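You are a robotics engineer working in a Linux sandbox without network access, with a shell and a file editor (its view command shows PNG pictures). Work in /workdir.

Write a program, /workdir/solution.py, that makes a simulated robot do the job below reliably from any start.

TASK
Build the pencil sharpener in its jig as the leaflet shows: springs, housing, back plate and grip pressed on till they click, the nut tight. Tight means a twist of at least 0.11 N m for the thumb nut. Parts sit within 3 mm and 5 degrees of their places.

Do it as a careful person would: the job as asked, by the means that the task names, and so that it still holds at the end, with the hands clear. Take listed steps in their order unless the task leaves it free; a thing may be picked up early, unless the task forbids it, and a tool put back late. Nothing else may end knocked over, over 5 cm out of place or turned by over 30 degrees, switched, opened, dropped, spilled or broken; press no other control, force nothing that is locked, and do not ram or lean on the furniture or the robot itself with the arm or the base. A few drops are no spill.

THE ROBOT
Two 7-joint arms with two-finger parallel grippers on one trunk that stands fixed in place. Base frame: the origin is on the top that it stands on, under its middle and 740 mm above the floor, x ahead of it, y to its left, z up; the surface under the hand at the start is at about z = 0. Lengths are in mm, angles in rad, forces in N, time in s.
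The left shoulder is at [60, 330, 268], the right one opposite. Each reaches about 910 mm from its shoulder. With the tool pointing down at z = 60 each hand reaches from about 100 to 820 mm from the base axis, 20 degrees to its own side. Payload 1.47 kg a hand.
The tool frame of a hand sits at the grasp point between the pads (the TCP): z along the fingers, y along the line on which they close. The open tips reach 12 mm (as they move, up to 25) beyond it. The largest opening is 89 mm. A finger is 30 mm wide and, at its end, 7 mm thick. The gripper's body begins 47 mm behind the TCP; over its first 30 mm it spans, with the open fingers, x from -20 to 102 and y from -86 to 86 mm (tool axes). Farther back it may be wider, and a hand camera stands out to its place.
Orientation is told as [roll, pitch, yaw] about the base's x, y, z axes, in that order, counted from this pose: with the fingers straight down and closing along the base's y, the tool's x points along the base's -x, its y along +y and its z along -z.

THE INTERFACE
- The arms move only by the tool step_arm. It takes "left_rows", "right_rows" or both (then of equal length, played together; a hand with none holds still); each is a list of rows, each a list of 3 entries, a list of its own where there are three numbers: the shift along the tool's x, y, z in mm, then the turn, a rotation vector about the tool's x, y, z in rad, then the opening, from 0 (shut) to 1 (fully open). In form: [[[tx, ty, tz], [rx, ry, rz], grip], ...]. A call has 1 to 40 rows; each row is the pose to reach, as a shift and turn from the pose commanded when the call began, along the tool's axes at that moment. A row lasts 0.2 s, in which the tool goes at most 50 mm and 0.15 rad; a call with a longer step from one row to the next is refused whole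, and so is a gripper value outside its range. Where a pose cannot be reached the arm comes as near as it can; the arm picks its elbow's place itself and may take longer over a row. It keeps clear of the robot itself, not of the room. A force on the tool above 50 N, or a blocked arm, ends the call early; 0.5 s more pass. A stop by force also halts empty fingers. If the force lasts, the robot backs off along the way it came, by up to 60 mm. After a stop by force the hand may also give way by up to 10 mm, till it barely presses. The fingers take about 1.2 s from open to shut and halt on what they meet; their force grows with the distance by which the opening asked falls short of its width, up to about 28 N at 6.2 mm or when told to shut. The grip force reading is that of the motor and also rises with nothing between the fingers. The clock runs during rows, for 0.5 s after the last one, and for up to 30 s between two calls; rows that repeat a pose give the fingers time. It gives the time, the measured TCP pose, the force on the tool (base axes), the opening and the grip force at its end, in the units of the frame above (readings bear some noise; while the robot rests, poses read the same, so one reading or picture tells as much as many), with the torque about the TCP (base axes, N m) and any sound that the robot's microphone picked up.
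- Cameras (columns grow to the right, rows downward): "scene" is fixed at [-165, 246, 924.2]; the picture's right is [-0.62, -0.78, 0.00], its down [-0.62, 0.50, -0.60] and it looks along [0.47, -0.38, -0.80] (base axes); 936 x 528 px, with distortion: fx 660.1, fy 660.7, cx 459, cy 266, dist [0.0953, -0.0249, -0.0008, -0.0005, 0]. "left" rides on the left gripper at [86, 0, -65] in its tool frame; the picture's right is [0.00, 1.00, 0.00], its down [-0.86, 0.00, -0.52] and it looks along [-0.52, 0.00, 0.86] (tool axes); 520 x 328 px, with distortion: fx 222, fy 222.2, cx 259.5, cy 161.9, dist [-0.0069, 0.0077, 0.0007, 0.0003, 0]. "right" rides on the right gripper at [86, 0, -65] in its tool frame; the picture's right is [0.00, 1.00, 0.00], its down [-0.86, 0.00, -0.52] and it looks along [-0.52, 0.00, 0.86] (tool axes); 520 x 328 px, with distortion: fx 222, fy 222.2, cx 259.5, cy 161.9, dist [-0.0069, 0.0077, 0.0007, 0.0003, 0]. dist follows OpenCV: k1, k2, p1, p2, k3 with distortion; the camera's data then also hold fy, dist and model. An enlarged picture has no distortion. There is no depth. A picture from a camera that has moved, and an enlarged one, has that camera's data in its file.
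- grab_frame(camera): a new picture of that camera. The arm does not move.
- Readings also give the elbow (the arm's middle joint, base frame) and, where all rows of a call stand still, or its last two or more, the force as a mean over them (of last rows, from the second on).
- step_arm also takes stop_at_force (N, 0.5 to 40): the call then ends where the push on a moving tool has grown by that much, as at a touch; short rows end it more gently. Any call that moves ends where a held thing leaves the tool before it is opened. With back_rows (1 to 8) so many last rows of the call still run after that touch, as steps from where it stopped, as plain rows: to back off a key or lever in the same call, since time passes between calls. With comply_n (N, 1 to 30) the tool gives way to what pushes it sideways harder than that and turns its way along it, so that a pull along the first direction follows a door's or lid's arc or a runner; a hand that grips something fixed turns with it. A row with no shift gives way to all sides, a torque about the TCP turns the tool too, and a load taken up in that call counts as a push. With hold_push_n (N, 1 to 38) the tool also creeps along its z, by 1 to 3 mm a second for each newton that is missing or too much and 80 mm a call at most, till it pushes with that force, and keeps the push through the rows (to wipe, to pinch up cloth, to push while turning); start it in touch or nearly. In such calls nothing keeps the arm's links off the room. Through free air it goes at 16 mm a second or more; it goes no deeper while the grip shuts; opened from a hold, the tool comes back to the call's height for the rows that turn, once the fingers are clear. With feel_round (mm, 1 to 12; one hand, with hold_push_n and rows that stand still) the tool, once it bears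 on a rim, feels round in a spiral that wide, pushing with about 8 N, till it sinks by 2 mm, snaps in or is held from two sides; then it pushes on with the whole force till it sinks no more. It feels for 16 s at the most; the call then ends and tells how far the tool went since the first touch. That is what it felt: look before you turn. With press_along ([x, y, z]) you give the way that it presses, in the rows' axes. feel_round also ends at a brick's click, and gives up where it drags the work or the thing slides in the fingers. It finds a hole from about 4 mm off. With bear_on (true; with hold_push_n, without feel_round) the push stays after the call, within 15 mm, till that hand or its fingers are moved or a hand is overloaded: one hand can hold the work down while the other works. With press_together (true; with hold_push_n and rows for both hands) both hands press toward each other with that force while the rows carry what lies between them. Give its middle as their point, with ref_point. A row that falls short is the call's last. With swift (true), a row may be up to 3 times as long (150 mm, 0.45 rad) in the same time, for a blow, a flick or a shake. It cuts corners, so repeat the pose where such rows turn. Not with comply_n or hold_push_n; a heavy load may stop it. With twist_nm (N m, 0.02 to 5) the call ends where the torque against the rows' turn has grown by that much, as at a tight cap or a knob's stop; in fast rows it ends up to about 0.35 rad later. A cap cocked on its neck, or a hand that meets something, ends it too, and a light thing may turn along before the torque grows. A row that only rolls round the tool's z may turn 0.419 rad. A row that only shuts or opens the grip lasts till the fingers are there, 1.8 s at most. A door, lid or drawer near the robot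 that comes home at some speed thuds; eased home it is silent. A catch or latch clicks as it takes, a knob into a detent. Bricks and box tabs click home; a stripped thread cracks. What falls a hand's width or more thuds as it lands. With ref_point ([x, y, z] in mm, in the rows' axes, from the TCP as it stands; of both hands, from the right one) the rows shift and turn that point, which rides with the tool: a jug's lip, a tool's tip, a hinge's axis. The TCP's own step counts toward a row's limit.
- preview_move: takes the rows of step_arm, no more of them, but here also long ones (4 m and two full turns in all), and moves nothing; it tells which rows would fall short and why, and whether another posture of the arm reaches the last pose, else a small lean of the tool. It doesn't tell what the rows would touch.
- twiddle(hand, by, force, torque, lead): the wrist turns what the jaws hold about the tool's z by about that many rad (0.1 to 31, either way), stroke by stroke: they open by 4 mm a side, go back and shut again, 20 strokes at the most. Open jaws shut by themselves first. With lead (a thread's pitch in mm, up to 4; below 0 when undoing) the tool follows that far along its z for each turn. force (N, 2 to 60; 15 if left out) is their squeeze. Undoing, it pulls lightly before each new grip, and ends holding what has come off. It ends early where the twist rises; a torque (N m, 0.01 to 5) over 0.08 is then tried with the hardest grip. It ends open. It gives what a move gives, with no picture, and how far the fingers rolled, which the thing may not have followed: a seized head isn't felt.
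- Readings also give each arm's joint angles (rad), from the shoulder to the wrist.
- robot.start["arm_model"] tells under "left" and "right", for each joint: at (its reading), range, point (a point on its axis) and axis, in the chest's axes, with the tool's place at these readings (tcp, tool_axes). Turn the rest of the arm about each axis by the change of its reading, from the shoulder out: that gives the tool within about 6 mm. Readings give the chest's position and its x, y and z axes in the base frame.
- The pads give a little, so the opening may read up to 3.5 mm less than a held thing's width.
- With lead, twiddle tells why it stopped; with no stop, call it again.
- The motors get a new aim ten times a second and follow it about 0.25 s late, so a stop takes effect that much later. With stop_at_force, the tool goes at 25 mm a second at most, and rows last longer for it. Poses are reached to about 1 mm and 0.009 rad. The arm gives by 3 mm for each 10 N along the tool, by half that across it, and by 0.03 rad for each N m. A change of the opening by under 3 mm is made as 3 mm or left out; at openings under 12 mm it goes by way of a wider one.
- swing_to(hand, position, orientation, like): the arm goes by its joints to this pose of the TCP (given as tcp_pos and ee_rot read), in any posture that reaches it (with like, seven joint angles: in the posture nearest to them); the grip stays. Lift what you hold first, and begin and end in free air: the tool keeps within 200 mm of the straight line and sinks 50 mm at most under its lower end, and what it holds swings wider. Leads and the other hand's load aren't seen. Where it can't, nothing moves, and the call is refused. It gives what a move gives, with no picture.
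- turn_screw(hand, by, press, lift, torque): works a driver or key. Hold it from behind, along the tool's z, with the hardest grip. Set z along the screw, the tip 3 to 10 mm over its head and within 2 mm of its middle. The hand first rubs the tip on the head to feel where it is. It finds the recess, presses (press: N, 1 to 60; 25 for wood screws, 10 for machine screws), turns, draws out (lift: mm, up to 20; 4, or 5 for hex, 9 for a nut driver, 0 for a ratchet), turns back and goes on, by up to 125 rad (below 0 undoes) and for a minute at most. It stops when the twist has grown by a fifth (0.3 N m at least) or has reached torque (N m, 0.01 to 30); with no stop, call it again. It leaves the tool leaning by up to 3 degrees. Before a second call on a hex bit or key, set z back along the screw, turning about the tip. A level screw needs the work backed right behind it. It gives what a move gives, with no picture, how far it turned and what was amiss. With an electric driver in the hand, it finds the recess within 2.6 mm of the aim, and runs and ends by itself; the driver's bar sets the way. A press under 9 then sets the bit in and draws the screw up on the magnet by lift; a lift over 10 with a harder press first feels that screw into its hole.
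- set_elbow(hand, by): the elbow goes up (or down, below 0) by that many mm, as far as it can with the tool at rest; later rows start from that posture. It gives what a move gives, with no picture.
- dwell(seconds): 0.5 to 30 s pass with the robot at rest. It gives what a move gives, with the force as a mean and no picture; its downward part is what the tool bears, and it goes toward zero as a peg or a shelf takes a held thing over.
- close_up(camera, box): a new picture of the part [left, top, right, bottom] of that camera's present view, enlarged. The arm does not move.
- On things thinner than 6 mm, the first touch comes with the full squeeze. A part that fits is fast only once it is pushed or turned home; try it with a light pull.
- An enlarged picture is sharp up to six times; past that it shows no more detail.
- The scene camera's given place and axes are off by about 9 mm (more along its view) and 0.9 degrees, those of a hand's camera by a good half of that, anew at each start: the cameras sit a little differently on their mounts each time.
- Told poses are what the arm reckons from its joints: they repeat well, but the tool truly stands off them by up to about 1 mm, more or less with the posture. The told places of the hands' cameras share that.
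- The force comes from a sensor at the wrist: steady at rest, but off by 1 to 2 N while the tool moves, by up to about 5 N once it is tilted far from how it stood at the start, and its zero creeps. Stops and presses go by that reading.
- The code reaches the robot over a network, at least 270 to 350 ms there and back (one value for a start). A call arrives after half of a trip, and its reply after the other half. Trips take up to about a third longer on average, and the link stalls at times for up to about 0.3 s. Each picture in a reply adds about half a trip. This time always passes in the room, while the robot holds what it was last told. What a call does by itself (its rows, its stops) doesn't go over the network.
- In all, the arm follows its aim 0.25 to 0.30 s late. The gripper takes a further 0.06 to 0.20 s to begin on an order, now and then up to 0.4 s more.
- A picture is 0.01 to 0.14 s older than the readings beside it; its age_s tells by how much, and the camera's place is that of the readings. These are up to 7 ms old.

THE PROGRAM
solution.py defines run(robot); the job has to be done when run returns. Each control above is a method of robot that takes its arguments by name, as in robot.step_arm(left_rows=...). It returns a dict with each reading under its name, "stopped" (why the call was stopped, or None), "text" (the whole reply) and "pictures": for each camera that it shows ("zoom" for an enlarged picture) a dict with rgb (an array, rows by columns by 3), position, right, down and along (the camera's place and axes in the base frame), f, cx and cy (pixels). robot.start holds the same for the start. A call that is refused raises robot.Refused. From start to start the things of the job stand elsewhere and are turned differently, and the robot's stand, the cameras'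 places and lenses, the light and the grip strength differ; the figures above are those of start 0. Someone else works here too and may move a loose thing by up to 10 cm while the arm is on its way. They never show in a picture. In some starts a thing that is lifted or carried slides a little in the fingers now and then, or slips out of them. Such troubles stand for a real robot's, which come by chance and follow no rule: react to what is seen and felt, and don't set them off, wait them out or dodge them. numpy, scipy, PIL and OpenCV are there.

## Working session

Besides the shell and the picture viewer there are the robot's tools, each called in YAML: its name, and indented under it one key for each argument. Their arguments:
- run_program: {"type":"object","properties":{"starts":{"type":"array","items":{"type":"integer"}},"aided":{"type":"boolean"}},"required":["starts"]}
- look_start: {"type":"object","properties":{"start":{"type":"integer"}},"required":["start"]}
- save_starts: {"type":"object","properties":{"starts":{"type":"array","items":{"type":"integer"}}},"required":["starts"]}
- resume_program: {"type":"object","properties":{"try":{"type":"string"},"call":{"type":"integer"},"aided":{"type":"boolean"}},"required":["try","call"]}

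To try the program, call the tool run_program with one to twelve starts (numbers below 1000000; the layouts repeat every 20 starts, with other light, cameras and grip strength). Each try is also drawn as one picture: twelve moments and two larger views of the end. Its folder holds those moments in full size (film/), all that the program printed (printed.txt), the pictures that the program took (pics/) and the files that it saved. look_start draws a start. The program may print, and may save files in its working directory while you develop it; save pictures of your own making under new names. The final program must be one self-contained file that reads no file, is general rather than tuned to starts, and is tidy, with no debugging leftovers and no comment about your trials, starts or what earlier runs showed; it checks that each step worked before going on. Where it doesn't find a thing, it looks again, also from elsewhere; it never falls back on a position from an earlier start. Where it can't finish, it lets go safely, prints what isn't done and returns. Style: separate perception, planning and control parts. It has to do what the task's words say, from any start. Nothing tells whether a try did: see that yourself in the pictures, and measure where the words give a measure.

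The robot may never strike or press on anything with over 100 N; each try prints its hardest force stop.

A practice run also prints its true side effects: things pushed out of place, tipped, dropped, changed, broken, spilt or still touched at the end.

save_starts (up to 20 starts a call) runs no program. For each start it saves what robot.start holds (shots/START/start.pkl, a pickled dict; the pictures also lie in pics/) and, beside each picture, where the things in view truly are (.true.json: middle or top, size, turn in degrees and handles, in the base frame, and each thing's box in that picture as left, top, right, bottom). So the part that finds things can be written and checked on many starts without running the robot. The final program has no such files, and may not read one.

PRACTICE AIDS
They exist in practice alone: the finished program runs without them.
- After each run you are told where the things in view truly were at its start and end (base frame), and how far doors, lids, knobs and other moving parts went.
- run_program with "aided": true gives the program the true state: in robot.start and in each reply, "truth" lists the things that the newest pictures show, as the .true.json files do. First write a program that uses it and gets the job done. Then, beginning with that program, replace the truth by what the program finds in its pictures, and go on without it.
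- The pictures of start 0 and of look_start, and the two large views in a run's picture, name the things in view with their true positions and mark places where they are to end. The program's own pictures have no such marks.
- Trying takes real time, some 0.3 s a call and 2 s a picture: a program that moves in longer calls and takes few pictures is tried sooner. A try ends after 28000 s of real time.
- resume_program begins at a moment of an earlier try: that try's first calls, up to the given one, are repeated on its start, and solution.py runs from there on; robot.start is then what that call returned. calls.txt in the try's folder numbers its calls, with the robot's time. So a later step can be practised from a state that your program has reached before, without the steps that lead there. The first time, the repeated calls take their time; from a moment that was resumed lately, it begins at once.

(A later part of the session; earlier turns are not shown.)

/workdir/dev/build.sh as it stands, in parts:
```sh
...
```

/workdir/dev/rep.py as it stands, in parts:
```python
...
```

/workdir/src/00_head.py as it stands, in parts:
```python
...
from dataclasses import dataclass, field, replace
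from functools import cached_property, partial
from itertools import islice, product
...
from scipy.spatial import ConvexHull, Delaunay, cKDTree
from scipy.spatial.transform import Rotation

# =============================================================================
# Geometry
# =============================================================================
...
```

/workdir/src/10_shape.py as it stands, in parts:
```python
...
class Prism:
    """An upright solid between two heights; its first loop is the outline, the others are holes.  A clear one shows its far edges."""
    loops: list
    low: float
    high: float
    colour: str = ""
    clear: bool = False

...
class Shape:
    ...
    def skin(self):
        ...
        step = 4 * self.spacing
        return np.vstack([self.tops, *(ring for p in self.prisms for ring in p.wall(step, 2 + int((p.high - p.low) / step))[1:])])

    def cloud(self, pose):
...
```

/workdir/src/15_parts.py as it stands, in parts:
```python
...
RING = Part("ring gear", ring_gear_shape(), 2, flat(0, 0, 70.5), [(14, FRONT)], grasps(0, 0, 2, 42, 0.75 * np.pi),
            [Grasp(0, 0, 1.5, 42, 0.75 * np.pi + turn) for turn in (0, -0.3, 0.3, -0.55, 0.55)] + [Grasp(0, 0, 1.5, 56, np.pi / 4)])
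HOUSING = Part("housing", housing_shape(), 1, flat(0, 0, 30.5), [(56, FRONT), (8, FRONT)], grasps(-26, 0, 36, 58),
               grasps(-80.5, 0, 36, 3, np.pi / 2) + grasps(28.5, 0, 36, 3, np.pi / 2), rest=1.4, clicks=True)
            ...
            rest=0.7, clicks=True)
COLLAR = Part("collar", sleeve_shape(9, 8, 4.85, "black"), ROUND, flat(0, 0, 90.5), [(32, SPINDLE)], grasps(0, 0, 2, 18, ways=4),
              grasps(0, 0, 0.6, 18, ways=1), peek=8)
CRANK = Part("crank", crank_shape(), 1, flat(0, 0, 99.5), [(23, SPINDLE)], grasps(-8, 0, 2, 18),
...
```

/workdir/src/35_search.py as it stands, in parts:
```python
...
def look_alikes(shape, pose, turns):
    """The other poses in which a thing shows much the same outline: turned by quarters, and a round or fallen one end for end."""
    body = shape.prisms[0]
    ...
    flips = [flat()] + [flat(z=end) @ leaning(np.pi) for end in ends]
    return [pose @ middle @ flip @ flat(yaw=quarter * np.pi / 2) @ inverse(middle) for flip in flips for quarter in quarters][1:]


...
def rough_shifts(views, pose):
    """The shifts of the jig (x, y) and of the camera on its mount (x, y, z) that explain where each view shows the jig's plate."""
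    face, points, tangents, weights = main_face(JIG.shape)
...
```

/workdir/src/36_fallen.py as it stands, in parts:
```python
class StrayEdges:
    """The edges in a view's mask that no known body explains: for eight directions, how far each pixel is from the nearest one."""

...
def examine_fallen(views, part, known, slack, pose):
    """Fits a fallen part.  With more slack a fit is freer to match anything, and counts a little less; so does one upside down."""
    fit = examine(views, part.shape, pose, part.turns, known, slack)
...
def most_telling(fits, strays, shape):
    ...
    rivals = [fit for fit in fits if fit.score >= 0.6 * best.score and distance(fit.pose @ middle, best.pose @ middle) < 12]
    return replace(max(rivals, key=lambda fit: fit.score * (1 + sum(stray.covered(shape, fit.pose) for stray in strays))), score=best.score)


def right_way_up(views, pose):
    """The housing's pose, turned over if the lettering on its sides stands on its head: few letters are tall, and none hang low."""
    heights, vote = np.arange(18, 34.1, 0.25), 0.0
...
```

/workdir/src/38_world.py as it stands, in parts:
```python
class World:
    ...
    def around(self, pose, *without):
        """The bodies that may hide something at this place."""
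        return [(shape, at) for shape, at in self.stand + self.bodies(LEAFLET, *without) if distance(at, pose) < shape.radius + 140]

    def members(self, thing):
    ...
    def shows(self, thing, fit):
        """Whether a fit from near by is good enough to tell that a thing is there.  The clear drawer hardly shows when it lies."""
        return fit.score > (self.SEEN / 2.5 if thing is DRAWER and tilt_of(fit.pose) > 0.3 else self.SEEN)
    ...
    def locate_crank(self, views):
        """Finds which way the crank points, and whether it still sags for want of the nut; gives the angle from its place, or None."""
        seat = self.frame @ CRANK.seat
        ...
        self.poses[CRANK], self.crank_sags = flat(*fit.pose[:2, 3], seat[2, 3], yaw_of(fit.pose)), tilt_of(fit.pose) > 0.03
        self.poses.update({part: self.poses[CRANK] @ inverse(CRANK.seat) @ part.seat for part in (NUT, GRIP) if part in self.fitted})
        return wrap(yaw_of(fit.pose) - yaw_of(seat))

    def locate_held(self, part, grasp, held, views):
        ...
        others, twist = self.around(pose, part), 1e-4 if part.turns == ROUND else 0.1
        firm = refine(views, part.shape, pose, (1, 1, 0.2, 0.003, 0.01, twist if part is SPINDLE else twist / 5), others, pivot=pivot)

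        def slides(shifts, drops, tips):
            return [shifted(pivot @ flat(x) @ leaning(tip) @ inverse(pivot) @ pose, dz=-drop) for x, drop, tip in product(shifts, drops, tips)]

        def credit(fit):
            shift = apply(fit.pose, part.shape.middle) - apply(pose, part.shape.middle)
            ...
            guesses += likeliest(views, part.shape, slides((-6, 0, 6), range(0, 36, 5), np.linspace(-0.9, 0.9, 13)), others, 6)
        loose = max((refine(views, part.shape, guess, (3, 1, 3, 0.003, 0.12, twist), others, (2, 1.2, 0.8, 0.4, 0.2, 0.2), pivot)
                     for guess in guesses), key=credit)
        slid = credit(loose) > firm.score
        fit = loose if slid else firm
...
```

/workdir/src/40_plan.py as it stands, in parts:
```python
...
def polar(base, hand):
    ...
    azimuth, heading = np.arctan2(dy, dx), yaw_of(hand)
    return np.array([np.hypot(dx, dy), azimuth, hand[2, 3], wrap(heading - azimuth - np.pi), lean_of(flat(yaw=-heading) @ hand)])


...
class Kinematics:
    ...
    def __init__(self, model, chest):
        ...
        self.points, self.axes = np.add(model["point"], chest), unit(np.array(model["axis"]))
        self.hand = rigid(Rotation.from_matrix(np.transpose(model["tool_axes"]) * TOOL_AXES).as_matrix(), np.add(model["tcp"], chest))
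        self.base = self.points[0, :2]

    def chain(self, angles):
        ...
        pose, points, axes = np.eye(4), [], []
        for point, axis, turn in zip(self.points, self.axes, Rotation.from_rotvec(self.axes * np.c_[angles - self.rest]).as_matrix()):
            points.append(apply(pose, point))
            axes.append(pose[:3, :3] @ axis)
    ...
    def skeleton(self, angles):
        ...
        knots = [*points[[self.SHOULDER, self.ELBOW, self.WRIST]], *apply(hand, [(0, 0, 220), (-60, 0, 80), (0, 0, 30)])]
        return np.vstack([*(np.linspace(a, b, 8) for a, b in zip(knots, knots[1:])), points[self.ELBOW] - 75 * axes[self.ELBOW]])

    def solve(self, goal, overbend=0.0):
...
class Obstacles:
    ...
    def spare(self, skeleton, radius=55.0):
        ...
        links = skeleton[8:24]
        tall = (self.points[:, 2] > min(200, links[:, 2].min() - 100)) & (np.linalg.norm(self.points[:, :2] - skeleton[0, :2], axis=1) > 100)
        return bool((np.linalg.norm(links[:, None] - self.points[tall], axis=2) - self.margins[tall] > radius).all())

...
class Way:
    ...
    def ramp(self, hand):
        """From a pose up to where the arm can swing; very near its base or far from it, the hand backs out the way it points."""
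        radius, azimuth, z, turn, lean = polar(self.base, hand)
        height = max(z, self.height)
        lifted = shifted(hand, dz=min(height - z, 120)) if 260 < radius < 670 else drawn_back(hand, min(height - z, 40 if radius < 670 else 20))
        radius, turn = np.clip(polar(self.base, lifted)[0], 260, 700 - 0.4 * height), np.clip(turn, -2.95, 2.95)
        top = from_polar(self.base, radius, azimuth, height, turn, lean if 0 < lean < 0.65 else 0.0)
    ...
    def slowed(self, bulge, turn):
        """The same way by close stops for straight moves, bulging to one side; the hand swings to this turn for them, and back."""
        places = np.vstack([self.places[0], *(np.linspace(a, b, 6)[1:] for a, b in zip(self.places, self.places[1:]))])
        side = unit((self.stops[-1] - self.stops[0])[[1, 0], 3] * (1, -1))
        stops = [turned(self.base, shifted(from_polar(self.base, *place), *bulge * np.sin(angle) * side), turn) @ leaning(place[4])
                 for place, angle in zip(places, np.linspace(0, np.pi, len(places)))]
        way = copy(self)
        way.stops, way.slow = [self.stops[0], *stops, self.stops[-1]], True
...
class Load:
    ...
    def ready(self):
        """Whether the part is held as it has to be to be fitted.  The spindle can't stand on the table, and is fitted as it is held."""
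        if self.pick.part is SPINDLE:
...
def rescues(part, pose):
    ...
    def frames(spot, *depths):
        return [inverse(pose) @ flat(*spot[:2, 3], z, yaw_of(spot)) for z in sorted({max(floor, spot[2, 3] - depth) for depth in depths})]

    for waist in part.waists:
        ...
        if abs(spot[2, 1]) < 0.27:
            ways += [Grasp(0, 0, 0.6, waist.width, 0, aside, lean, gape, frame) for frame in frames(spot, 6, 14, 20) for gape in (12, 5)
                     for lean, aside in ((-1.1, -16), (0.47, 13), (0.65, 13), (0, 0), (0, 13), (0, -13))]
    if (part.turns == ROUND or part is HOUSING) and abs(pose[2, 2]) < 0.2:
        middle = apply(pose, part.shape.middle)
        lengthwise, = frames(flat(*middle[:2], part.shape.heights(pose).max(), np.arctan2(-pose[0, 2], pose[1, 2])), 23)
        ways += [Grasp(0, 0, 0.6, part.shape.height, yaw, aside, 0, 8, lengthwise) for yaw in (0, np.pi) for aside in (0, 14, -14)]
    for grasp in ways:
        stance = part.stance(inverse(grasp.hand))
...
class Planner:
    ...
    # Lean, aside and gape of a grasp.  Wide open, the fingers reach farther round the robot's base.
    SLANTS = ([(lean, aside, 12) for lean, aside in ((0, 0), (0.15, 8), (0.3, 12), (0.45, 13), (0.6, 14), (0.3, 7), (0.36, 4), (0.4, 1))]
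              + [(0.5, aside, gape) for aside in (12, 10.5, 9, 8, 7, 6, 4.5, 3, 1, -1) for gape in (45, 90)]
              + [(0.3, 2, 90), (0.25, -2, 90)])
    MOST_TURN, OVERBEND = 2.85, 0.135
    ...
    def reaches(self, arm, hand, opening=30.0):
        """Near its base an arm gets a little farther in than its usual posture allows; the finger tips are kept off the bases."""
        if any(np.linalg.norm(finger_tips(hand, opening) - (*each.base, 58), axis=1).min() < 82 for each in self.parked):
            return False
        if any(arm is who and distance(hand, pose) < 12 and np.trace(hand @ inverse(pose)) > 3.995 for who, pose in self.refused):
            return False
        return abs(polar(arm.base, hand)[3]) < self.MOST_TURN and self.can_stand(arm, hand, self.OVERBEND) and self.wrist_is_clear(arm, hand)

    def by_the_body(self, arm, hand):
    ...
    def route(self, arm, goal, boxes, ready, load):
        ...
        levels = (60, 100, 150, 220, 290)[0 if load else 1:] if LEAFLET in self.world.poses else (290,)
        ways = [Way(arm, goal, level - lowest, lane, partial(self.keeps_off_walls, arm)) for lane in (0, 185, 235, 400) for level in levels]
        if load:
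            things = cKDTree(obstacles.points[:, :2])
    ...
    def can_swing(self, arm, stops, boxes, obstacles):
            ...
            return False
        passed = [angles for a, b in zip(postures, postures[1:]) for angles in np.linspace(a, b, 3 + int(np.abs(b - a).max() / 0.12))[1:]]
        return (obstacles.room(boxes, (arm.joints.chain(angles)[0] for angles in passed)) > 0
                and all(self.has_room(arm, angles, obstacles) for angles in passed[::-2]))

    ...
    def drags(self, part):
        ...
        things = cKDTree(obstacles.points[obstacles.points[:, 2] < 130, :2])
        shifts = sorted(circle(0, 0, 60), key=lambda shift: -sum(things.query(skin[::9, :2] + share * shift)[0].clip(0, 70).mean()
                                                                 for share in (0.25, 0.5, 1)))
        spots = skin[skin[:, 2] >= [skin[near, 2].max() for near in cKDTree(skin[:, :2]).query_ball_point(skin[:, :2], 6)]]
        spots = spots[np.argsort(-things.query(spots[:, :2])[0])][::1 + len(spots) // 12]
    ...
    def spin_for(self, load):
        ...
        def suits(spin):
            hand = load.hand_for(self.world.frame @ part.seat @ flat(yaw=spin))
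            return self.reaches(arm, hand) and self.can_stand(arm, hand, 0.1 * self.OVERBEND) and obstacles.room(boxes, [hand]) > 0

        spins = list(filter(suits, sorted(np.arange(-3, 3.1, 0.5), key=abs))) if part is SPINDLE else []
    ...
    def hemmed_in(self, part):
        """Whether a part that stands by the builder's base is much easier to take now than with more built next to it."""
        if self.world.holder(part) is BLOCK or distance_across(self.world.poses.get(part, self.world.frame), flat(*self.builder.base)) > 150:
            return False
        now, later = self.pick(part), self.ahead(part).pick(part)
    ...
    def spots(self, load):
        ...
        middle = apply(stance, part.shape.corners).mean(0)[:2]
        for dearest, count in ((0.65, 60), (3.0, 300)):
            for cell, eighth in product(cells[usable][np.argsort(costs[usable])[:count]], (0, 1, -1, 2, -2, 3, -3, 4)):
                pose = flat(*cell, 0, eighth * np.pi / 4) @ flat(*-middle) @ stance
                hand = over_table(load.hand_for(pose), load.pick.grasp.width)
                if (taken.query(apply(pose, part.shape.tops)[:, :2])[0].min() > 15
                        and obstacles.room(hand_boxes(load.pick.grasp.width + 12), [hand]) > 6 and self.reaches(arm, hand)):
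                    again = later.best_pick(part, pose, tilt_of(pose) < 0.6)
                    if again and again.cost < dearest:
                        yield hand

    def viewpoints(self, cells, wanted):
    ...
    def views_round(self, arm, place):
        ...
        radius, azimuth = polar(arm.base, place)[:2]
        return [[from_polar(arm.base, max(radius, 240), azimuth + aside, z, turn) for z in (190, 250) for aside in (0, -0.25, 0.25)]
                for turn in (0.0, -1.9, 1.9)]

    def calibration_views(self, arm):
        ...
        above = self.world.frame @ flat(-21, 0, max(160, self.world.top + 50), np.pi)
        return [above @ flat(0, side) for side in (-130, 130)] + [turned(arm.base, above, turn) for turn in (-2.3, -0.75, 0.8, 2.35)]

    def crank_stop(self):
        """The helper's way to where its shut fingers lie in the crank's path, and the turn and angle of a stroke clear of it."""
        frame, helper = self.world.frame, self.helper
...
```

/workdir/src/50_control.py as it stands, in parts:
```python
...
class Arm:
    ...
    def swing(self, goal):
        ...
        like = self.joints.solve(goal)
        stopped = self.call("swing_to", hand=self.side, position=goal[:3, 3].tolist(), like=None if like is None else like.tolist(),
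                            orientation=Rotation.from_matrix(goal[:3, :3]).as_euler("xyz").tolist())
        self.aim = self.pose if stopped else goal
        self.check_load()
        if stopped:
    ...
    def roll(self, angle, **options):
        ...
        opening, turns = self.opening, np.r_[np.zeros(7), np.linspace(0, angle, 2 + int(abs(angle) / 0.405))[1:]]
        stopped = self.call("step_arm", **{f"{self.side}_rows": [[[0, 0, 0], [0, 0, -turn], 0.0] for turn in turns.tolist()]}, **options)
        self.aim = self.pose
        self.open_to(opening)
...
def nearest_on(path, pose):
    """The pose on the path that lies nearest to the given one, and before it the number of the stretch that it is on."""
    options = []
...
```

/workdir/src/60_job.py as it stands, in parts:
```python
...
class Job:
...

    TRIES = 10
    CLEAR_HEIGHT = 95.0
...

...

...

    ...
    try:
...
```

```bash
cd /workdir; cp -r src src_before_tidy; cat > /tmp/t1.py <<'E'
import sys; sys.path.insert(0,'dev')
from rep import rep
rep('10_shape.py',
'''    """An upright solid between two heights; its first loop is the outline, the others are holes.  A clear one shows its far edges."""
''','''    """An upright solid between two heights; its first loop is the outline, the others are holes.

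    A clear one shows its far edges.
    """
''',
'''        return np.vstack([self.tops, *(ring for p in self.prisms for ring in p.wall(step, 2 + int((p.high - p.low) / step))[1:])])
''','''        rings = [ring for p in self.prisms for ring in p.wall(step, 2 + int((p.high - p.low) / step))[1:]]
        return np.vstack([self.tops, *rings])
''')
rep('15_parts.py',
'''for turn in (0, -0.3, 0.3, -0.55, 0.55)] + [Grasp(0, 0, 1.5, 56, np.pi / 4)])''','''for turn in (0, -0.3, 0.3, -0.55, 0.55)]
            + [Grasp(0, 0, 1.5, 56, np.pi / 4)])''',
'''[(32, SPINDLE)], grasps(0, 0, 2, 18, ways=4),
              grasps(0, 0, 0.6, 18, ways=1), peek=8)''','''[(32, SPINDLE)],
              grasps(0, 0, 2, 18, ways=4), grasps(0, 0, 0.6, 18, ways=1), peek=8)''')
rep('35_search.py',
'''The other poses in which a thing shows much the same outline: turned by quarters, and a round or fallen one end for end.''',
'''Other poses in which a thing shows much the same outline: turned by quarters, a round or fallen one end for end.''',
'''    return [pose @ middle @ flip @ flat(yaw=quarter * np.pi / 2) @ inverse(middle) for flip in flips for quarter in quarters][1:]
''','''    turned_ways = [flip @ flat(yaw=quarter * np.pi / 2) for flip in flips for quarter in quarters]
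    return [pose @ middle @ way @ inverse(middle) for way in turned_ways[1:]]
''',
'''The shifts of the jig (x, y) and of the camera on its mount (x, y, z) that explain where each view shows the jig's plate.''',
'''The shifts of the jig (x, y) and of the camera on its mount (x, y, z) that explain where each view shows the jig.''')
rep('36_fallen.py',
'''The edges in a view's mask that no known body explains: for eight directions, how far each pixel is from the nearest one.''',
'''The edges in a view's mask that no known body explains: for eight directions, each pixel's distance from them.''',
'''Fits a fallen part.  With more slack a fit is freer to match anything, and counts a little less; so does one upside down.''',
'''Fits a fallen part.  With more slack a fit is freer to match anything, and counts less; so does one upside down.''',
'''    return replace(max(rivals, key=lambda fit: fit.score * (1 + sum(stray.covered(shape, fit.pose) for stray in strays))), score=best.score)
''','''    chosen = max(rivals, key=lambda fit: fit.score * (1 + sum(stray.covered(shape, fit.pose) for stray in strays)))
    return Fit(chosen.pose, best.score)
''',
'''The housing's pose, turned over if the lettering on its sides stands on its head: few letters are tall, and none hang low.''',
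'''The housing's pose, turned over if the lettering on it stands on its head: few letters are tall, and none hang low.''')
rep('38_world.py',
'''        return [(shape, at) for shape, at in self.stand + self.bodies(LEAFLET, *without) if distance(at, pose) < shape.radius + 140]
''','''        bodies = self.stand + self.bodies(LEAFLET, *without)
        return [(shape, at) for shape, at in bodies if distance(at, pose) < shape.radius + 140]
''',
'''Whether a fit from near by is good enough to tell that a thing is there.  The clear drawer hardly shows when it lies.''',
'''Whether a fit from near by tells that a thing is there.  The clear drawer hardly shows when it lies.''',
'''"""Finds which way the crank points, and whether it still sags for want of the nut; gives the angle from its place, or None."""''',
'''"""Finds which way the crank points, and whether it still sags for want of the nut.

        Gives the angle from its place, or None.
        """''',
'''        self.poses.update({part: self.poses[CRANK] @ inverse(CRANK.seat) @ part.seat for part in (NUT, GRIP) if part in self.fitted})
''','''        for part in (NUT, GRIP):
            if part in self.fitted:
                self.poses[part] = self.poses[CRANK] @ inverse(CRANK.seat) @ part.seat
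''',
'''        firm = refine(views, part.shape, pose, (1, 1, 0.2, 0.003, 0.01, twist if part is SPINDLE else twist / 5), others, pivot=pivot)
''','''        fitted = partial(refine, views, part.shape, others=others, pivot=pivot)
        firm = fitted(pose, (1, 1, 0.2, 0.003, 0.01, twist if part is SPINDLE else twist / 5))
''',
'''            return [shifted(pivot @ flat(x) @ leaning(tip) @ inverse(pivot) @ pose, dz=-drop) for x, drop, tip in product(shifts, drops, tips)]
''','''            return [shifted(pivot @ flat(x) @ leaning(tip) @ inverse(pivot) @ pose, dz=-drop)
                    for x, drop, tip in product(shifts, drops, tips)]
''',
'''        loose = max((refine(views, part.shape, guess, (3, 1, 3, 0.003, 0.12, twist), others, (2, 1.2, 0.8, 0.4, 0.2, 0.2), pivot)
                     for guess in guesses), key=credit)
''','''        loose = max((fitted(guess, (3, 1, 3, 0.003, 0.12, twist), widths=(2, 1.2, 0.8, 0.4, 0.2, 0.2)) for guess in guesses),
                    key=credit)
''')
rep('40_plan.py',
'''    return np.array([np.hypot(dx, dy), azimuth, hand[2, 3], wrap(heading - azimuth - np.pi), lean_of(flat(yaw=-heading) @ hand)])
''','''    turn, lean = wrap(heading - azimuth - np.pi), lean_of(flat(yaw=-heading) @ hand)
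    return np.array([np.hypot(dx, dy), azimuth, hand[2, 3], turn, lean])
''',
'''        self.hand = rigid(Rotation.from_matrix(np.transpose(model["tool_axes"]) * TOOL_AXES).as_matrix(), np.add(model["tcp"], chest))
''','''        hand_axes = Rotation.from_matrix(np.transpose(model["tool_axes"]) * TOOL_AXES).as_matrix()
        self.hand = rigid(hand_axes, np.add(model["tcp"], chest))
''',
'''        for point, axis, turn in zip(self.points, self.axes, Rotation.from_rotvec(self.axes * np.c_[angles - self.rest]).as_matrix()):
''','''        turns = Rotation.from_rotvec(self.axes * np.c_[angles - self.rest]).as_matrix()
        for point, axis, turn in zip(self.points, self.axes, turns):
''',
'''        return np.vstack([*(np.linspace(a, b, 8) for a, b in zip(knots, knots[1:])), points[self.ELBOW] - 75 * axes[self.ELBOW]])
''','''        links = [np.linspace(a, b, 8) for a, b in zip(knots, knots[1:])]
        return np.vstack([*links, points[self.ELBOW] - 75 * axes[self.ELBOW]])
''',
'''        tall = (self.points[:, 2] > min(200, links[:, 2].min() - 100)) & (np.linalg.norm(self.points[:, :2] - skeleton[0, :2], axis=1) > 100)
''','''        off_shoulder = np.linalg.norm(self.points[:, :2] - skeleton[0, :2], axis=1) > 100
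        tall = off_shoulder & (self.points[:, 2] > min(200, links[:, 2].min() - 100))
''',
'''From a pose up to where the arm can swing; very near its base or far from it, the hand backs out the way it points.''',
'''From a pose up to where the arm can swing; near its base or far from it, the hand backs out the way it points.''',
'''        lifted = shifted(hand, dz=min(height - z, 120)) if 260 < radius < 670 else drawn_back(hand, min(height - z, 40 if radius < 670 else 20))
''','''        if 260 < radius < 670:
            lifted = shifted(hand, dz=min(height - z, 120))
        else:
            lifted = drawn_back(hand, min(height - z, 40 if radius < 670 else 20))
''',
'''The same way by close stops for straight moves, bulging to one side; the hand swings to this turn for them, and back.''',
'''The same way by close stops for straight moves, bulging to one side; the hand takes this turn for them.''',
'''        stops = [turned(self.base, shifted(from_polar(self.base, *place), *bulge * np.sin(angle) * side), turn) @ leaning(place[4])
                 for place, angle in zip(places, np.linspace(0, np.pi, len(places)))]
''','''        bulges = np.outer(bulge * np.sin(np.linspace(0, np.pi, len(places))), side)
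        stops = [turned(self.base, shifted(from_polar(self.base, *place), *aside), turn) @ leaning(place[4])
                 for place, aside in zip(places, bulges)]
''',
'''Whether the part is held as it has to be to be fitted.  The spindle can't stand on the table, and is fitted as it is held.''',
'''Whether the part is held as it has to be to be fitted.  The spindle, which can't stand, is fitted as it is held.''',
'''        return [inverse(pose) @ flat(*spot[:2, 3], z, yaw_of(spot)) for z in sorted({max(floor, spot[2, 3] - depth) for depth in depths})]
''','''        heights = sorted({max(floor, spot[2, 3] - depth) for depth in depths})
        return [inverse(pose) @ flat(*spot[:2, 3], z, yaw_of(spot)) for z in heights]
''',
'''            ways += [Grasp(0, 0, 0.6, waist.width, 0, aside, lean, gape, frame) for frame in frames(spot, 6, 14, 20) for gape in (12, 5)
''','''            ways += [Grasp(0, 0, 0.6, waist.width, 0, aside, lean, gape, frame)
                     for frame in frames(spot, 6, 14, 20) for gape in (12, 5)
''',
'''aside, 0, 8, lengthwise) for yaw in (0, np.pi) for aside in (0, 14, -14)]''','''aside, 0, 8, lengthwise)
                 for yaw in (0, np.pi) for aside in (0, 14, -14)]''',
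'''    SLANTS = ([(lean, aside, 12) for lean, aside in ((0, 0), (0.15, 8), (0.3, 12), (0.45, 13), (0.6, 14), (0.3, 7), (0.36, 4), (0.4, 1))]
''','''    SLANTS = ([(lean, aside, 12)
               for lean, aside in ((0, 0), (0.15, 8), (0.3, 12), (0.45, 13), (0.6, 14), (0.3, 7), (0.36, 4), (0.4, 1))]
''',
'''Near its base an arm gets a little farther in than its usual posture allows; the finger tips are kept off the bases.''',
'''Near its base an arm gets a little farther in than its usual posture allows; the tips are kept off the bases.''',
'''        if any(arm is who and distance(hand, pose) < 12 and np.trace(hand @ inverse(pose)) > 3.995 for who, pose in self.refused):
            return False
        return abs(polar(arm.base, hand)[3]) < self.MOST_TURN and self.can_stand(arm, hand, self.OVERBEND) and self.wrist_is_clear(arm, hand)
''','''        refused = [pose for who, pose in self.refused if who is arm]
        if any(distance(hand, pose) < 12 and np.trace(hand @ inverse(pose)) > 3.995 for pose in refused):
            return False
        return (abs(polar(arm.base, hand)[3]) < self.MOST_TURN and self.can_stand(arm, hand, self.OVERBEND)
                and self.wrist_is_clear(arm, hand))
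''',
'''        ways = [Way(arm, goal, level - lowest, lane, partial(self.keeps_off_walls, arm)) for lane in (0, 185, 235, 400) for level in levels]
''','''        allowed = partial(self.keeps_off_walls, arm)
        ways = [Way(arm, goal, level - lowest, lane, allowed) for lane in (0, 185, 235, 400) for level in levels]
''',
'''        passed = [angles for a, b in zip(postures, postures[1:]) for angles in np.linspace(a, b, 3 + int(np.abs(b - a).max() / 0.12))[1:]]
''','''        passed = [angles for a, b in zip(postures, postures[1:])
                  for angles in np.linspace(a, b, 3 + int(np.abs(b - a).max() / 0.12))[1:]]
''',
'''        shifts = sorted(circle(0, 0, 60), key=lambda shift: -sum(things.query(skin[::9, :2] + share * shift)[0].clip(0, 70).mean()
                                                                 for share in (0.25, 0.5, 1)))
''','''
        def room_gained(shift):
            return sum(things.query(skin[::9, :2] + share * shift)[0].clip(0, 70).mean() for share in (0.25, 0.5, 1))

        shifts = sorted(circle(0, 0, 60), key=lambda shift: -room_gained(shift))
''',
'''            return self.reaches(arm, hand) and self.can_stand(arm, hand, 0.1 * self.OVERBEND) and obstacles.room(boxes, [hand]) > 0
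''','''            return (self.reaches(arm, hand) and self.can_stand(arm, hand, 0.1 * self.OVERBEND)
                    and obstacles.room(boxes, [hand]) > 0)
''',
'''        if self.world.holder(part) is BLOCK or distance_across(self.world.poses.get(part, self.world.frame), flat(*self.builder.base)) > 150:
''','''        pose = self.world.poses.get(part, self.world.frame)
        if self.world.holder(part) is BLOCK or distance_across(pose, flat(*self.builder.base)) > 150:
''',
'''        return [[from_polar(arm.base, max(radius, 240), azimuth + aside, z, turn) for z in (190, 250) for aside in (0, -0.25, 0.25)]
                for turn in (0.0, -1.9, 1.9)]
''','''        return [[from_polar(arm.base, max(radius, 240), azimuth + aside, z, turn)
                 for z in (190, 250) for aside in (0, -0.25, 0.25)] for turn in (0.0, -1.9, 1.9)]
''',
'''        return [above @ flat(0, side) for side in (-130, 130)] + [turned(arm.base, above, turn) for turn in (-2.3, -0.75, 0.8, 2.35)]
''','''        beside = [above @ flat(0, side) for side in (-130, 130)]
        return beside + [turned(arm.base, above, turn) for turn in (-2.3, -0.75, 0.8, 2.35)]
''',
'''The helper's way to where its shut fingers lie in the crank's path, and the turn and angle of a stroke clear of it.''',
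'''The helper's way to where its shut fingers lie in the crank's path; the turn and angle of a stroke clear of it.''')
rep('50_control.py',
'''        stopped = self.call("swing_to", hand=self.side, position=goal[:3, 3].tolist(), like=None if like is None else like.tolist(),
                            orientation=Rotation.from_matrix(goal[:3, :3]).as_euler("xyz").tolist())
''','''        stopped = self.call("swing_to", hand=self.side, position=goal[:3, 3].tolist(),
                            orientation=Rotation.from_matrix(goal[:3, :3]).as_euler("xyz").tolist(),
                            like=None if like is None else like.tolist())
''',
'''        stopped = self.call("step_arm", **{f"{self.side}_rows": [[[0, 0, 0], [0, 0, -turn], 0.0] for turn in turns.tolist()]}, **options)
''','''        rows = [[[0, 0, 0], [0, 0, -turn], 0.0] for turn in turns.tolist()]
        stopped = self.call("step_arm", **{f"{self.side}_rows": rows}, **options)
''',
'''    return min(enumerate(options), key=lambda option: np.linalg.norm(to_vector(inverse(option[1]) @ pose) * [1, 1, 1, 30, 30, 30]))
''','''    misses = [np.linalg.norm(to_vector(inverse(option) @ pose) * [1, 1, 1, 30, 30, 30]) for option in options]
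    stretch = int(np.argmin(misses))
    return stretch, options[stretch]
''',
'''"""The pose on the path that lies nearest to the given one, and before it the number of the stretch that it is on."""''',
'''"""The number of the path's stretch that comes nearest to a pose, and the nearest pose on it."""''')
rep('60_job.py',
'''            world.put(part, right_way_up([view for _, close in looks for view in close], best.pose) if part is HOUSING else best.pose)
''','''            views = [view for _, close in looks for view in close]
            world.put(part, right_way_up(views, best.pose) if part is HOUSING else best.pose)
''',
'''Takes a part.  The grasp is chosen anew if it is awkward, or if the part, seen from near by, needs another heading.''',
'''Takes a part.  The grasp is chosen anew if it is awkward, or if the part, seen closely, needs another heading.''',
'''Lowers the part towards a height above its seat; where it catches before it is low enough, it is tried a little aside.''',
'''Lowers the part towards a height above its seat; if it catches before it is low enough, it is tried a bit aside.''',
'''            arm.follow([shifted(hand, dz=goal)], 0.4 if gently else Arm.ROW_SHIFT, stop_at_force=part.touch if gently else max(part.touch, 3))
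''','''            stride, touch = (0.4, part.touch) if gently else (Arm.ROW_SHIFT, max(part.touch, 3))
            arm.follow([shifted(hand, dz=goal)], stride, stop_at_force=touch)
''',
'''            self.travel(self.builder, turned(self.builder.base, flat(*self.world.poses[part][:2, 3], self.world.top + 45), turn))
''','''            above = flat(*self.world.poses[part][:2, 3], self.world.top + 45)
            self.travel(self.builder, turned(self.builder.base, above, turn))
''',
'''"""Turns the crank to its place by the nut.  The pads pull the nut's flats into line, so each turn begins where the last ended."""''',
'''"""Turns the crank to its place by the nut.

        The pads pull the nut's flats into line, so each turn begins where the last one ended.
        """''',
'''    TRIES = 10''','''    TRIES = 12''')
E
python /tmp/t1.py && dev/build.sh && python dev/lint.py 128 | cut -c1-200 | head -30; grep -n "^class \|^def \|^# ====" solution.py | awk -F: '{print $1}' | while read n; do p=$(sed -n "$((n-1))p" solution.py); q=$(sed -n "$((n-2))p" solution.py); l=$(sed -n "${n}p" solution.py); if [[ "$l" == class* || "$l" == def* ]] && [[ "$p" != @* ]] && [[ -n "$p" || -n "$q" ]]; then echo "$n: $l" | cut -c1-80; fi; done | head -20
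```

```text
max 128 >140: 0 >130: 0 >120: 88
23: def rigid(rotation=np.eye(3), position=(0, 0, 0)):
748: class View:
1307: class World:
1543: def polar(base, hand):
2084: class Setback(Exception):
2288: class Job:
```

```bash
cd /workdir; python - <<'E'
import re,glob
for f in sorted(glob.glob('src/*.py')):
    s=open(f).read()
    s=re.sub(r'(# ={70,}\n# [^\n]+\n# ={70,}\n)\n+(?=def |class )',r'\1\n\n',s)
    s=s.rstrip('\n')+'\n'+('' if f.endswith('60_job.py') else '\n\n')
    open(f,'w').write(s)
import sys; sys.path.insert(0,'dev')
from rep import rep
rep('00_head.py','from scipy.spatial.transform import Rotation\n\n#','from scipy.spatial.transform import Rotation\n\n\n#')
rep('60_job.py','''def run(robot):
    job = Job(robot)
    try:
        job.run()
        print("The sharpener is built.")
    except Stuck as reason:
''','''def run(robot):
    """Does the job.  Whatever ends it early, nothing is left in the hands."""
    job = Job(robot)
    try:
        job.run()
        print("The sharpener is built.")
    except Exception as reason:
''')
E
dev/build.sh; python dev/lint.py 128; grep -c "" solution.py; python - <<'E'
import re
s=open('/workdir/solution.py').read()
print(len(re.findall(r'\n\n\n\n',s)), [m.start() for m in re.finditer(r' +\n',s)][:5])
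print([l for l in s.split('\n') if '#' in l and not l.startswith('# ===')])
print(re.findall(r'.*\b(?:trial|start \d|debug|TODO|print\().*',s))
E
time python dev/fake.py 0 3 2>&1 | cut -c1-200 | tail -12
```

```text
max 128 >140: 0 >130: 0 >120: 88
2837
0 []
['# Geometry', '# Part models', '# Perception', '# Bounds on brightness, red over green and yellow over blue, as logarithms of the ratios to the table.', '# Planning', "    # Lean, aside and gape of a grasp.  Wide open, the fingers reach farther round the robot's base.", '# Control', '# The job', '    # ----- Getting about -----', '    # ----- Finding things -----', '    # ----- Taking and setting down -----', '    # ----- Fitting -----', '    # ----- The spindle, the nut and the crank -----', '    # ----- Giving up -----']
['                print(f"Setback in \'{name}\': {setback}.")', '        print("The sharpener is built.")', '        print(f"Stopped: {reason}. Not done: {\'; \'.join(name for name, _ in job.todo)}.")']
    for k in sys.argv[1:]: test(int(k))
                           ~~~~^^^^^^^^
  File "/workdir/dev/fake.py", line 78, in test
    try: j.persist(name,step)
         ~~~~~~~~~^^^^^^^^^^^
  File "<string>", line 45, in persist
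  File "<string>", line 478, in run_nut_down
  File "<string>", line 460, in crank_angle
  File "/workdir/dev/fake.py", line 55, in <lambda>
    W.locate_held=lambda p,g,h,v: (Fit(h,1.),False); A=iter([1.,-.5]+[0.]*99); W.locate_crank=lambda v: next(A)
                                                                                                        ~~~~^^^
StopIteration
real	0m10.608s
user	0m10.907s
sys	0m0.088s
```

```bash
cd /workdir; sed -i 's/W.locate_crank=lambda v: next(A)/W.crank_sags=False; W.locate_crank=lambda v: next(A)/' dev/fake.py; time python dev/fake.py 0 3 2>&1 | cut -c1-200 | tail -12; DROP=1 python dev/fake.py 5 2>&1 | cut -c1-200 | tail -12; sed -n 45,60p dev/fake.py | cut -c1-220
```

```text
0 calls 395 t 869 cpu 10 | cal6 | collar:FETCH r r173 t0.3 l0.15/8 w18 c1.3 | thumb nut:FETCH r r163 t0.0 l0.15/8 w24 c0.4
3 calls 525 t 1141 cpu 24 | cal6 | front plate:FETCH r r737 t2.0 l0.15/8 w8 c1.6 | bush:FETCH r r600 t-2.1 l0.15/8 w16 c1.0 | ring gear:FETCH r r493 t1.5 l0/0 w56 c0.4 | cal6 | housing:FETCH l r467 t-
Still running in the background as job /tmp/bash_jobs.1000/d24e16acdbb8 (pid 20276).
real	0m34.562s
user	0m35.492s
sys	0m0.107s
```

```bash
cd /workdir; kill -- -$(cat /tmp/bash_jobs.1000/d24e16acdbb8/pid); sed -n 40,100p dev/fake.py | cut -c1-240
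```

```text
    if P[JIG] is None: print(k,'no jig'); return
    r=Fake(k); j=Job(r); W=j.world; log=[]; t0=time.time()
    class V:
        def __init__(s,a): s.hand=a.pose
    Arm.picture=lambda a,box: V(a)
    def survey(things,near,stations=9):
        j.use(j.builder); c=W.cells(); j.travel_to_any(j.builder,j.planner.viewpoints(c,np.exp(-np.linalg.norm(c[:,:2]-near[:2,3],axis=1)/150)),0)
        for t in things:
            if P.get(t) is not None: W.put(t,W.last_seen.get(t,P[t]))
            else: log.append('?'+t.name)
        return [t for t in things if t not in W.poses]
    j.survey=survey
    globals()['find_leaflet']=lambda v,f: Fit(P[LEAFLET],1.)
    globals()['calibrate']=lambda v,sh,p,o,m: (log.append('cal%d'%len(v)),(Fit(p,1.),m))[1]
    W.locate=lambda *a: True; W.locate_jig=W.locate_fitted=lambda *a: None; W.seated=lambda *a: True; B=iter([2.]+[0.]*99); W.locate_spindle=lambda v: next(B)
    W.locate_held=lambda p,g,h,v: (Fit(h,1.),False); A=iter([1.,-.5]+[0.]*99); W.crank_sags=False; W.locate_crank=lambda v: next(A)
    g0=j.grasp
    def grasp(pk):
        r.width=pk.grasp.width; g=pk.grasp; po=polar(pk.arm.base,pk.hand(W.poses[pk.part]))
        if not pk.to_fit or pk.cost>.79 and not os.environ.get('DROP'): log.append(f"{pk.part.name}:{'fit' if pk.to_fit else 'FETCH'} {pk.arm.side[0]} r{po[0]:.0f} t{po[3]:.1f} l{g.lean}/{g.aside} w{g.width} c{pk.cost:.1f}")
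        g0(pk)
    j.grasp=grasp
    if os.environ.get('DROP'):
        rnd=np.random.default_rng(k+int(os.environ['DROP'])); f0=j.fit; done=set(); lost={}
        def fit():
            p=j.load.pick.part
            if p.turns!=ROUND or p in done: return f0()
            done.add(p); a=j.load.pose[:2,3]; ob=j.planner.obstacles(j.arm); tr=cKDTree(ob.points[ob.points[:,2]<100,:2])
            while True:
                xy=a+(W.frame[:2,3]-a)*rnd.uniform()+rnd.normal(0,40,2)
                tilt=np.pi if rnd.uniform()<.2 and p not in(BUSH,COLLAR) else np.pi/2
                lost[p]=p.shape.on_table(flat(*xy,0,rnd.uniform(0,6.3))@leaning(tilt)@flat(yaw=rnd.uniform(0,6)))
                if tr.query(apply(lost[p],p.shape.corners)[:,:2])[0].min()>7: break
            log.append('\n  DROP %s t%.1f r%.0f gap%.0f'%(p.name,tilt,polar(j.builder.base,lost[p])[0],tr.query(xy)[0])); j.arm.load_width=None; r.width=None; raise Setback('slip')
        j.fit=fit
        def sf(p,V,place=None): log.append('v%d'%len(V)); return Fit(lost.pop(p) if p in lost else W.last_seen[p],1.)
        W.seek_fallen=sf
    for name,step in j.todo:
        try: j.persist(name,step)
        except Stuck as e:
            log.append('STUCK '+str(e)); pickle.dump((k,{q.name:v for q,v in {**W.last_seen,**W.poses}.items() if q in W.poses or 'fit the '+q.name==name},[q.name for q in W.fitted],[q.name for q in W.pegged],name[8:]),open('/tmp/stuck_%d_%
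            if p: W.lift(p[0]); W.fitted.append(p[0]); W.put(p[0],W.frame@p[0].seat); j.load=None; j.arm.load_width=None
    print(k,'calls',r.n,'t',round(r.t),'cpu',round(time.time()-t0),'|',' | '.join(log),flush=True)
if __name__=='__main__':
    for k in sys.argv[1:]: test(int(k))
```

```bash
cd /workdir; DROP=1 timeout 100 python -c "
import faulthandler,sys,runpy
faulthandler.dump_traceback_later(45,repeat=True)
sys.argv=['dev/fake.py','5']; sys.path.insert(0,'dev')
runpy.run_path('dev/fake.py',run_name='__main__')" 2>&1 | cut -c1-160 | head -50; sed -n 1,39p dev/fake.py | cut -c1-200
```

```text
Timeout (0:00:45)!
Thread 0x00007f4431516780 (most recent call first):
  File "<string>", line 181 in hand
  File "<string>", line 381 in options
  File "<string>", line 392 in best_pick
  File "<string>", line 408 in pick
  File "<string>", line 453 in hemmed_in
  File "<string>", line 459 in first_to_take
  File "<string>", line 222 in add
  File "<string>", line 45 in persist
  File "dev/fake.py", line 78 in test
  File "dev/fake.py", line 84 in <module>
  File "<frozen runpy>", line 88 in _run_code
  File "<frozen runpy>", line 98 in _run_module_code
  File "<frozen runpy>", line 294 in run_path
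  File "<string>", line 5 in <module>
Timeout (0:00:45)!
Thread 0x00007f4431516780 (most recent call first):
  File "<string>", line ??? in flat
  <invalid frame>
# offline kinematic test of the planner + job logic
exec(open('/workdir/dev/t7.py').read().split("def tints")[0])
import lay,traceback
TR[RING]=('ring gear',np.pi/4,0)
def truth_of(s):
    T=dict(lay.layout(s)); J=None
    for f in glob.glob(f'runs/03[01]_start{s}/a.pkl'):
        d=pickle.load(open(f,'rb')); T.update(d['truth']); J=d.get('jig',J)
    if J is None:
        J=pickle.load(open('dev/jigs.pkl','rb')).get(s) if os.path.exists('dev/jigs.pkl') else None
    P={p:tpose(T,p) for p in TR}; t=T['leaflet']; P[LEAFLET]=flat(*t['centre'][:2],.4,np.radians(t['yaw']+90)); P[JIG]=J
    return P
class Fake:
    class Refused(Exception): pass
    def __init__(s,k):
        s.start=pickle.load(open(f'shots/{k}/start.pkl','rb')); s.r=dict(s.start,stopped=None); s.n=0; s.t=0
        s.K={n:Kinematics(s.start['arm_model'][n],s.start['chest position']) for n in('left','right')}; s.width=None; s.held=False
    def pose(s,n): return rigid(Rotation.from_euler('xyz',s.r[n+'_ee_rot']).as_matrix(),s.r[n+'_tcp_pos'])
    def set(s,n,p):
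        s.r=dict(s.r,stopped=None,heard=None); s.r[n+'_tcp_pos']=p[:3,3]; s.r[n+'_ee_rot']=Rotation.from_matrix(p[:3,:3]).as_euler('xyz'); s.n+=1
    def step_arm(s,**a):
        n='left' if 'left_rows' in a else 'right'; rows=a[n+'_rows']; assert 1<=len(rows)<=40; r=rows[-1]
        d=np.linalg.norm(np.diff([[0,0,0]]+[q[0] for q in rows],axis=0),axis=1); assert d.max()<50
        s.t+=1+(max(d.sum()/25,.2*len(rows)) if 'stop_at_force' in a else .2*len(rows))
        s.set(n,s.pose(n)@from_vector(np.r_[r[0]*TOOL_AXES,r[1]*TOOL_AXES])); w=r[2]*88.8
        shut=w<(s.width or 0)-5 or w==0; s.r[n+'_grip_width']=max(w,s.width or 0) if shut else w
        if not shut and s.held: s.width=None
        s.held=shut
        if len(rows)==2 and rows[0]==rows[1]: s.r['heard']='snap'
        return s.r
    def swing_to(s,hand,position,orientation,like):
        s.set(hand,rigid(Rotation.from_euler('xyz',orientation).as_matrix(),position)); s.t+=3
        if like is None: print('   no like',position)
        else: s.r[hand+'_joint angles']=like
        return s.r
    def preview_move(s,**a): return dict(text='every row is in reach')
    def twiddle(s,**a): return dict(s.r,stopped='torque asked for')
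def test(k):
    P=truth_of(k)
```

```bash
cd /workdir; DROP=1 timeout 120 python -u dev/fake.py 5 2>&1 | while read l; do echo "$(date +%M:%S) $l"; done | cut -c1-160 | head -30
```

```text
32:05 Setback in 'fit the spring 1': slip.
32:09 Setback in 'fit the spring 2': slip.
32:18 Setback in 'fit the bush': slip.
32:31 Setback in 'fit the roller': slip.
32:39 Setback in 'fit the collar': slip.
32:47 Setback in 'fit the thumb nut': slip.
33:44 Setback in 'fit the thumb nut': the thumb nut can't be brought to hand.
```

```bash
cd /workdir; cat > /tmp/f2.py <<'E'
import sys; sys.path.insert(0,'dev'); sys.argv=['x']
src=open('dev/fake.py').read().replace("if __name__=='__main__':","if 0:")
src=src.replace("        g0(pk)\n","        if pk.part is NUT: print('grasp',pk.arm.side,'tilt %.2f'%tilt_of(W.poses[NUT]),W.poses[NUT][:3,3].round(0),'lean',g.lean,'aside',g.aside,'w',g.width,'cost %.2f'%pk.cost,'stance %.2f'%tilt_of(NUT.stance(inverse(g.hand))),pk.to_fit,flush=True)\n        g0(pk)\n")
exec(src)
Job.TRIES=2
test(5)
E
DROP=1 timeout 150 python -u /tmp/f2.py 2>&1 | cut -c1-200 | head -30; python - <<'E'
import sys; sys.path.insert(0,'/workdir')
from solution import *
print([round(tilt_of(r),2) for r in NUT.shape.rests])
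E
```

```text
Setback in 'fit the spring 1': slip.
Setback in 'fit the spring 2': slip.
Setback in 'fit the bush': slip.
Setback in 'fit the roller': slip.
Setback in 'fit the collar': slip.
grasp right tilt 0.00 [ 129. -393.    0.] lean 0.5 aside 12 w 24 cost 2.06 stance 0.00 False
grasp right tilt 0.00 [ 270. -439.    0.] lean 0.0 aside 0.0 w 24 cost 0.00 stance 0.00 True
Setback in 'fit the thumb nut': slip.
grasp left tilt 1.57 [ 216. -272.   12.] lean 0 aside -13 w 24 cost 6.00 stance 1.57 False
grasp right tilt 1.57 [145. -98.  12.] lean 0 aside -13 w 24 cost 2.96 stance 1.57 False
grasp right tilt 1.57 [145. -98.  12.] lean 0 aside -13 w 24 cost 2.96 stance 1.57 False
grasp right tilt 1.57 [145. -98.  12.] lean 0 aside -13 w 24 cost 2.96 stance 1.57 False
grasp right tilt 1.57 [145. -98.  12.] lean 0 aside -13 w 24 cost 2.96 stance 1.57 False
grasp right tilt 1.57 [145. -98.  12.] lean 0 aside -13 w 24 cost 2.96 stance 1.57 False
Setback in 'fit the thumb nut': the thumb nut can't be brought to hand.
Setback in 'fit the grip': slip.
5 calls 972 t 2162 cpu 100 | cal6 | 
  DROP spring 1 t1.6 r223 gap20 | v6 | spring 1:FETCH r r213 t0.5 l0/-13 w10 c3.3 | v6 | spring 1:FETCH r r228 t-2.3 l0.65/13 w10 c0.6 | v6 | 
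  DROP spring 2 t3.1 r356 gap23 | v6 | spring 2:FETCH r r360 t1.9 l0/13 w10 c2.7 | v6 | spring 2:FETCH r r464 t-2.3 l-1.1/-16 w10 c0.6 | v6 | spring 2:FETCH r r521 t0.7 l0.65/13 w10 c0.2 | v6 | 
  DROP bush t1.6 r181 gap42 | v6 | bush:FETCH r r185 t0.6 l0/-13 w16 c2.7 | v6 | bush:FETCH r r484 t2.1 l-1.1/-16 w16 c0.5 | v6 | 
  DROP roller t1.6 r245 gap16 | v6 | roller:FETCH r r217 t0.6 l-1.1/-16 w12 c0.9 | v6 | ring gear:FETCH r r122 t0.6 l0.3/12 w42 c1.1 | collar:FETCH r r166 t0.0 l0.15/8 w18 c0.4 | 
  DROP collar t1.6 r205 gap40 | v6 | collar:FETCH r r192 t-2.5 l0/-13 w18 c2.6 | v6 | collar:FETCH r r265 t2.4 l-1.1/-16 w18 c0.6 | v6 | crank:FETCH r r162 t-0.6 l0.15/8 w18 c0.6 | thumb nut:FETCH r r
  DROP thumb nut t1.6 r167 gap79 | v6 | cal6 | thumb nut:FETCH l r619 t2.1 l0/-13 w24 c6.0 | v6 | thumb nut:FETCH r r245 t1.9 l0/-13 w24 c3.0 | v6 | thumb nut:FETCH r r245 t1.9 l0/-13 w24 c3.0 | v6 | 
  DROP grip t1.6 r126 gap63 | v6 | grip:FETCH r r119 t-1.2 l0.47/13 w17 c3.3 | v6 | grip:FETCH r r236 t1.4 l-1.1/-16 w17 c0.3 | v6
[0.0, 1.57, 1.57, 1.57, 1.57, 1.57, 1.57, 1.57, 1.57, 1.57, 1.57, 1.57, 1.57, 1.57, 1.57, 1.57, 1.57, 3.14, 1.57, 1.57, 1.57, 1.57, 1.57, 1.57, 1.57, 1.57, 1.57, 1.57, 1.57, 1.57, 1.57, 1.57, 1.57, 1.57]
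```

```bash
cd /workdir; python - <<'E'
import sys; sys.path.insert(0,'dev')
from rep import rep
rep('40_plan.py','''        for dearest, count in ((0.65, 60), (3.0, 300)):
            for cell, eighth in product(cells[usable][np.argsort(costs[usable])[:count]], (0, 1, -1, 2, -2, 3, -3, 4)):
                pose = flat(*cell, 0, eighth * np.pi / 4) @ flat(*-middle) @ stance
                hand = over_table(load.hand_for(pose), load.pick.grasp.width)
                if (taken.query(apply(pose, part.shape.tops)[:, :2])[0].min() > 15
                        and obstacles.room(hand_boxes(load.pick.grasp.width + 12), [hand]) > 6 and self.reaches(arm, hand)):
                    again = later.best_pick(part, pose, tilt_of(pose) < 0.6)
                    if again and again.cost < dearest:
                        yield hand
''','''
        @cache
        def rated(x, y, eighth):
            """The hand's pose for a place and heading, and the cost of taking the part from there."""
            pose = flat(x, y, 0, eighth * np.pi / 4) @ flat(*-middle) @ stance
            hand = over_table(load.hand_for(pose), load.pick.grasp.width)
            free = (taken.query(apply(pose, part.shape.tops)[:, :2])[0].min() > 15
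                    and obstacles.room(hand_boxes(load.pick.grasp.width + 12), [hand]) > 6 and self.reaches(arm, hand))
            again = later.best_pick(part, pose, tilt_of(pose) < 0.6) if free else None
            return hand, again.cost if again else np.inf

        for dearest, count in ((0.65, 60), (1.2, 60), (2.2, 200), (3.0, 300)):
            for cell, eighth in product(cells[usable][np.argsort(costs[usable])[:count]], (0, 1, -1, 2, -2, 3, -3, 4)):
                hand, cost = rated(*cell, eighth)
                if cost < dearest:
                    yield hand
''')
rep('00_head.py','from functools import cached_property, partial','from functools import cache, cached_property, partial')
E
dev/build.sh; DROP=1 timeout 250 python -u /tmp/f2.py 2>&1 | cut -c1-200 | head -16
```

```text
Setback in 'fit the spring 1': slip.
Setback in 'fit the spring 2': slip.
Setback in 'fit the bush': slip.
Setback in 'fit the roller': slip.
Setback in 'fit the collar': slip.
grasp right tilt 0.00 [ 129. -393.    0.] lean 0.5 aside 12 w 24 cost 2.06 stance 0.00 False
grasp right tilt 0.00 [ 270. -439.    0.] lean 0.0 aside 0.0 w 24 cost 0.00 stance 0.00 True
Setback in 'fit the thumb nut': slip.
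grasp left tilt 1.57 [ 216. -272.   12.] lean 0 aside -13 w 24 cost 6.00 stance 1.57 False
grasp right tilt 1.57 [170. -44.  12.] lean 0.65 aside 13 w 24 cost 0.87 stance 0.00 False
grasp right tilt 0.00 [170.   1.   0.] lean 0.0 aside 0.0 w 24 cost 0.00 stance 0.00 True
Setback in 'fit the grip': slip.
5 calls 902 t 2021 cpu 51 | cal6 | 
  DROP spring 1 t1.6 r223 gap20 | v6 | spring 1:FETCH r r213 t0.5 l0/-13 w10 c3.3 | v6 | spring 1:FETCH r r228 t-2.3 l0.65/13 w10 c0.6 | v6 | 
  DROP spring 2 t3.1 r356 gap23 | v6 | spring 2:FETCH r r360 t1.9 l0/13 w10 c2.7 | v6 | spring 2:FETCH r r464 t-2.3 l-1.1/-16 w10 c0.6 | v6 | spring 2:FETCH r r521 t0.7 l0.65/13 w10 c0.2 | v6 | 
  DROP bush t1.6 r181 gap42 | v6 | bush:FETCH r r185 t0.6 l0/-13 w16 c2.7 | v6 | bush:FETCH r r484 t2.1 l-1.1/-16 w16 c0.5 | v6 | 
```

```bash
cd /workdir; dev/build.sh; python dev/lint.py 128; cp solution.py sol_v1.py; (for k in $(seq 0 19); do DROP=1 timeout 400 nice -n 19 python -u dev/fake.py $k > /tmp/fk_$k.txt 2>&1; echo "rc $?" >> /tmp/fk_$k.txt; done) > /dev/null 2>&1 &
echo started
```

```text
max 128 >140: 0 >130: 0 >120: 87
started
```

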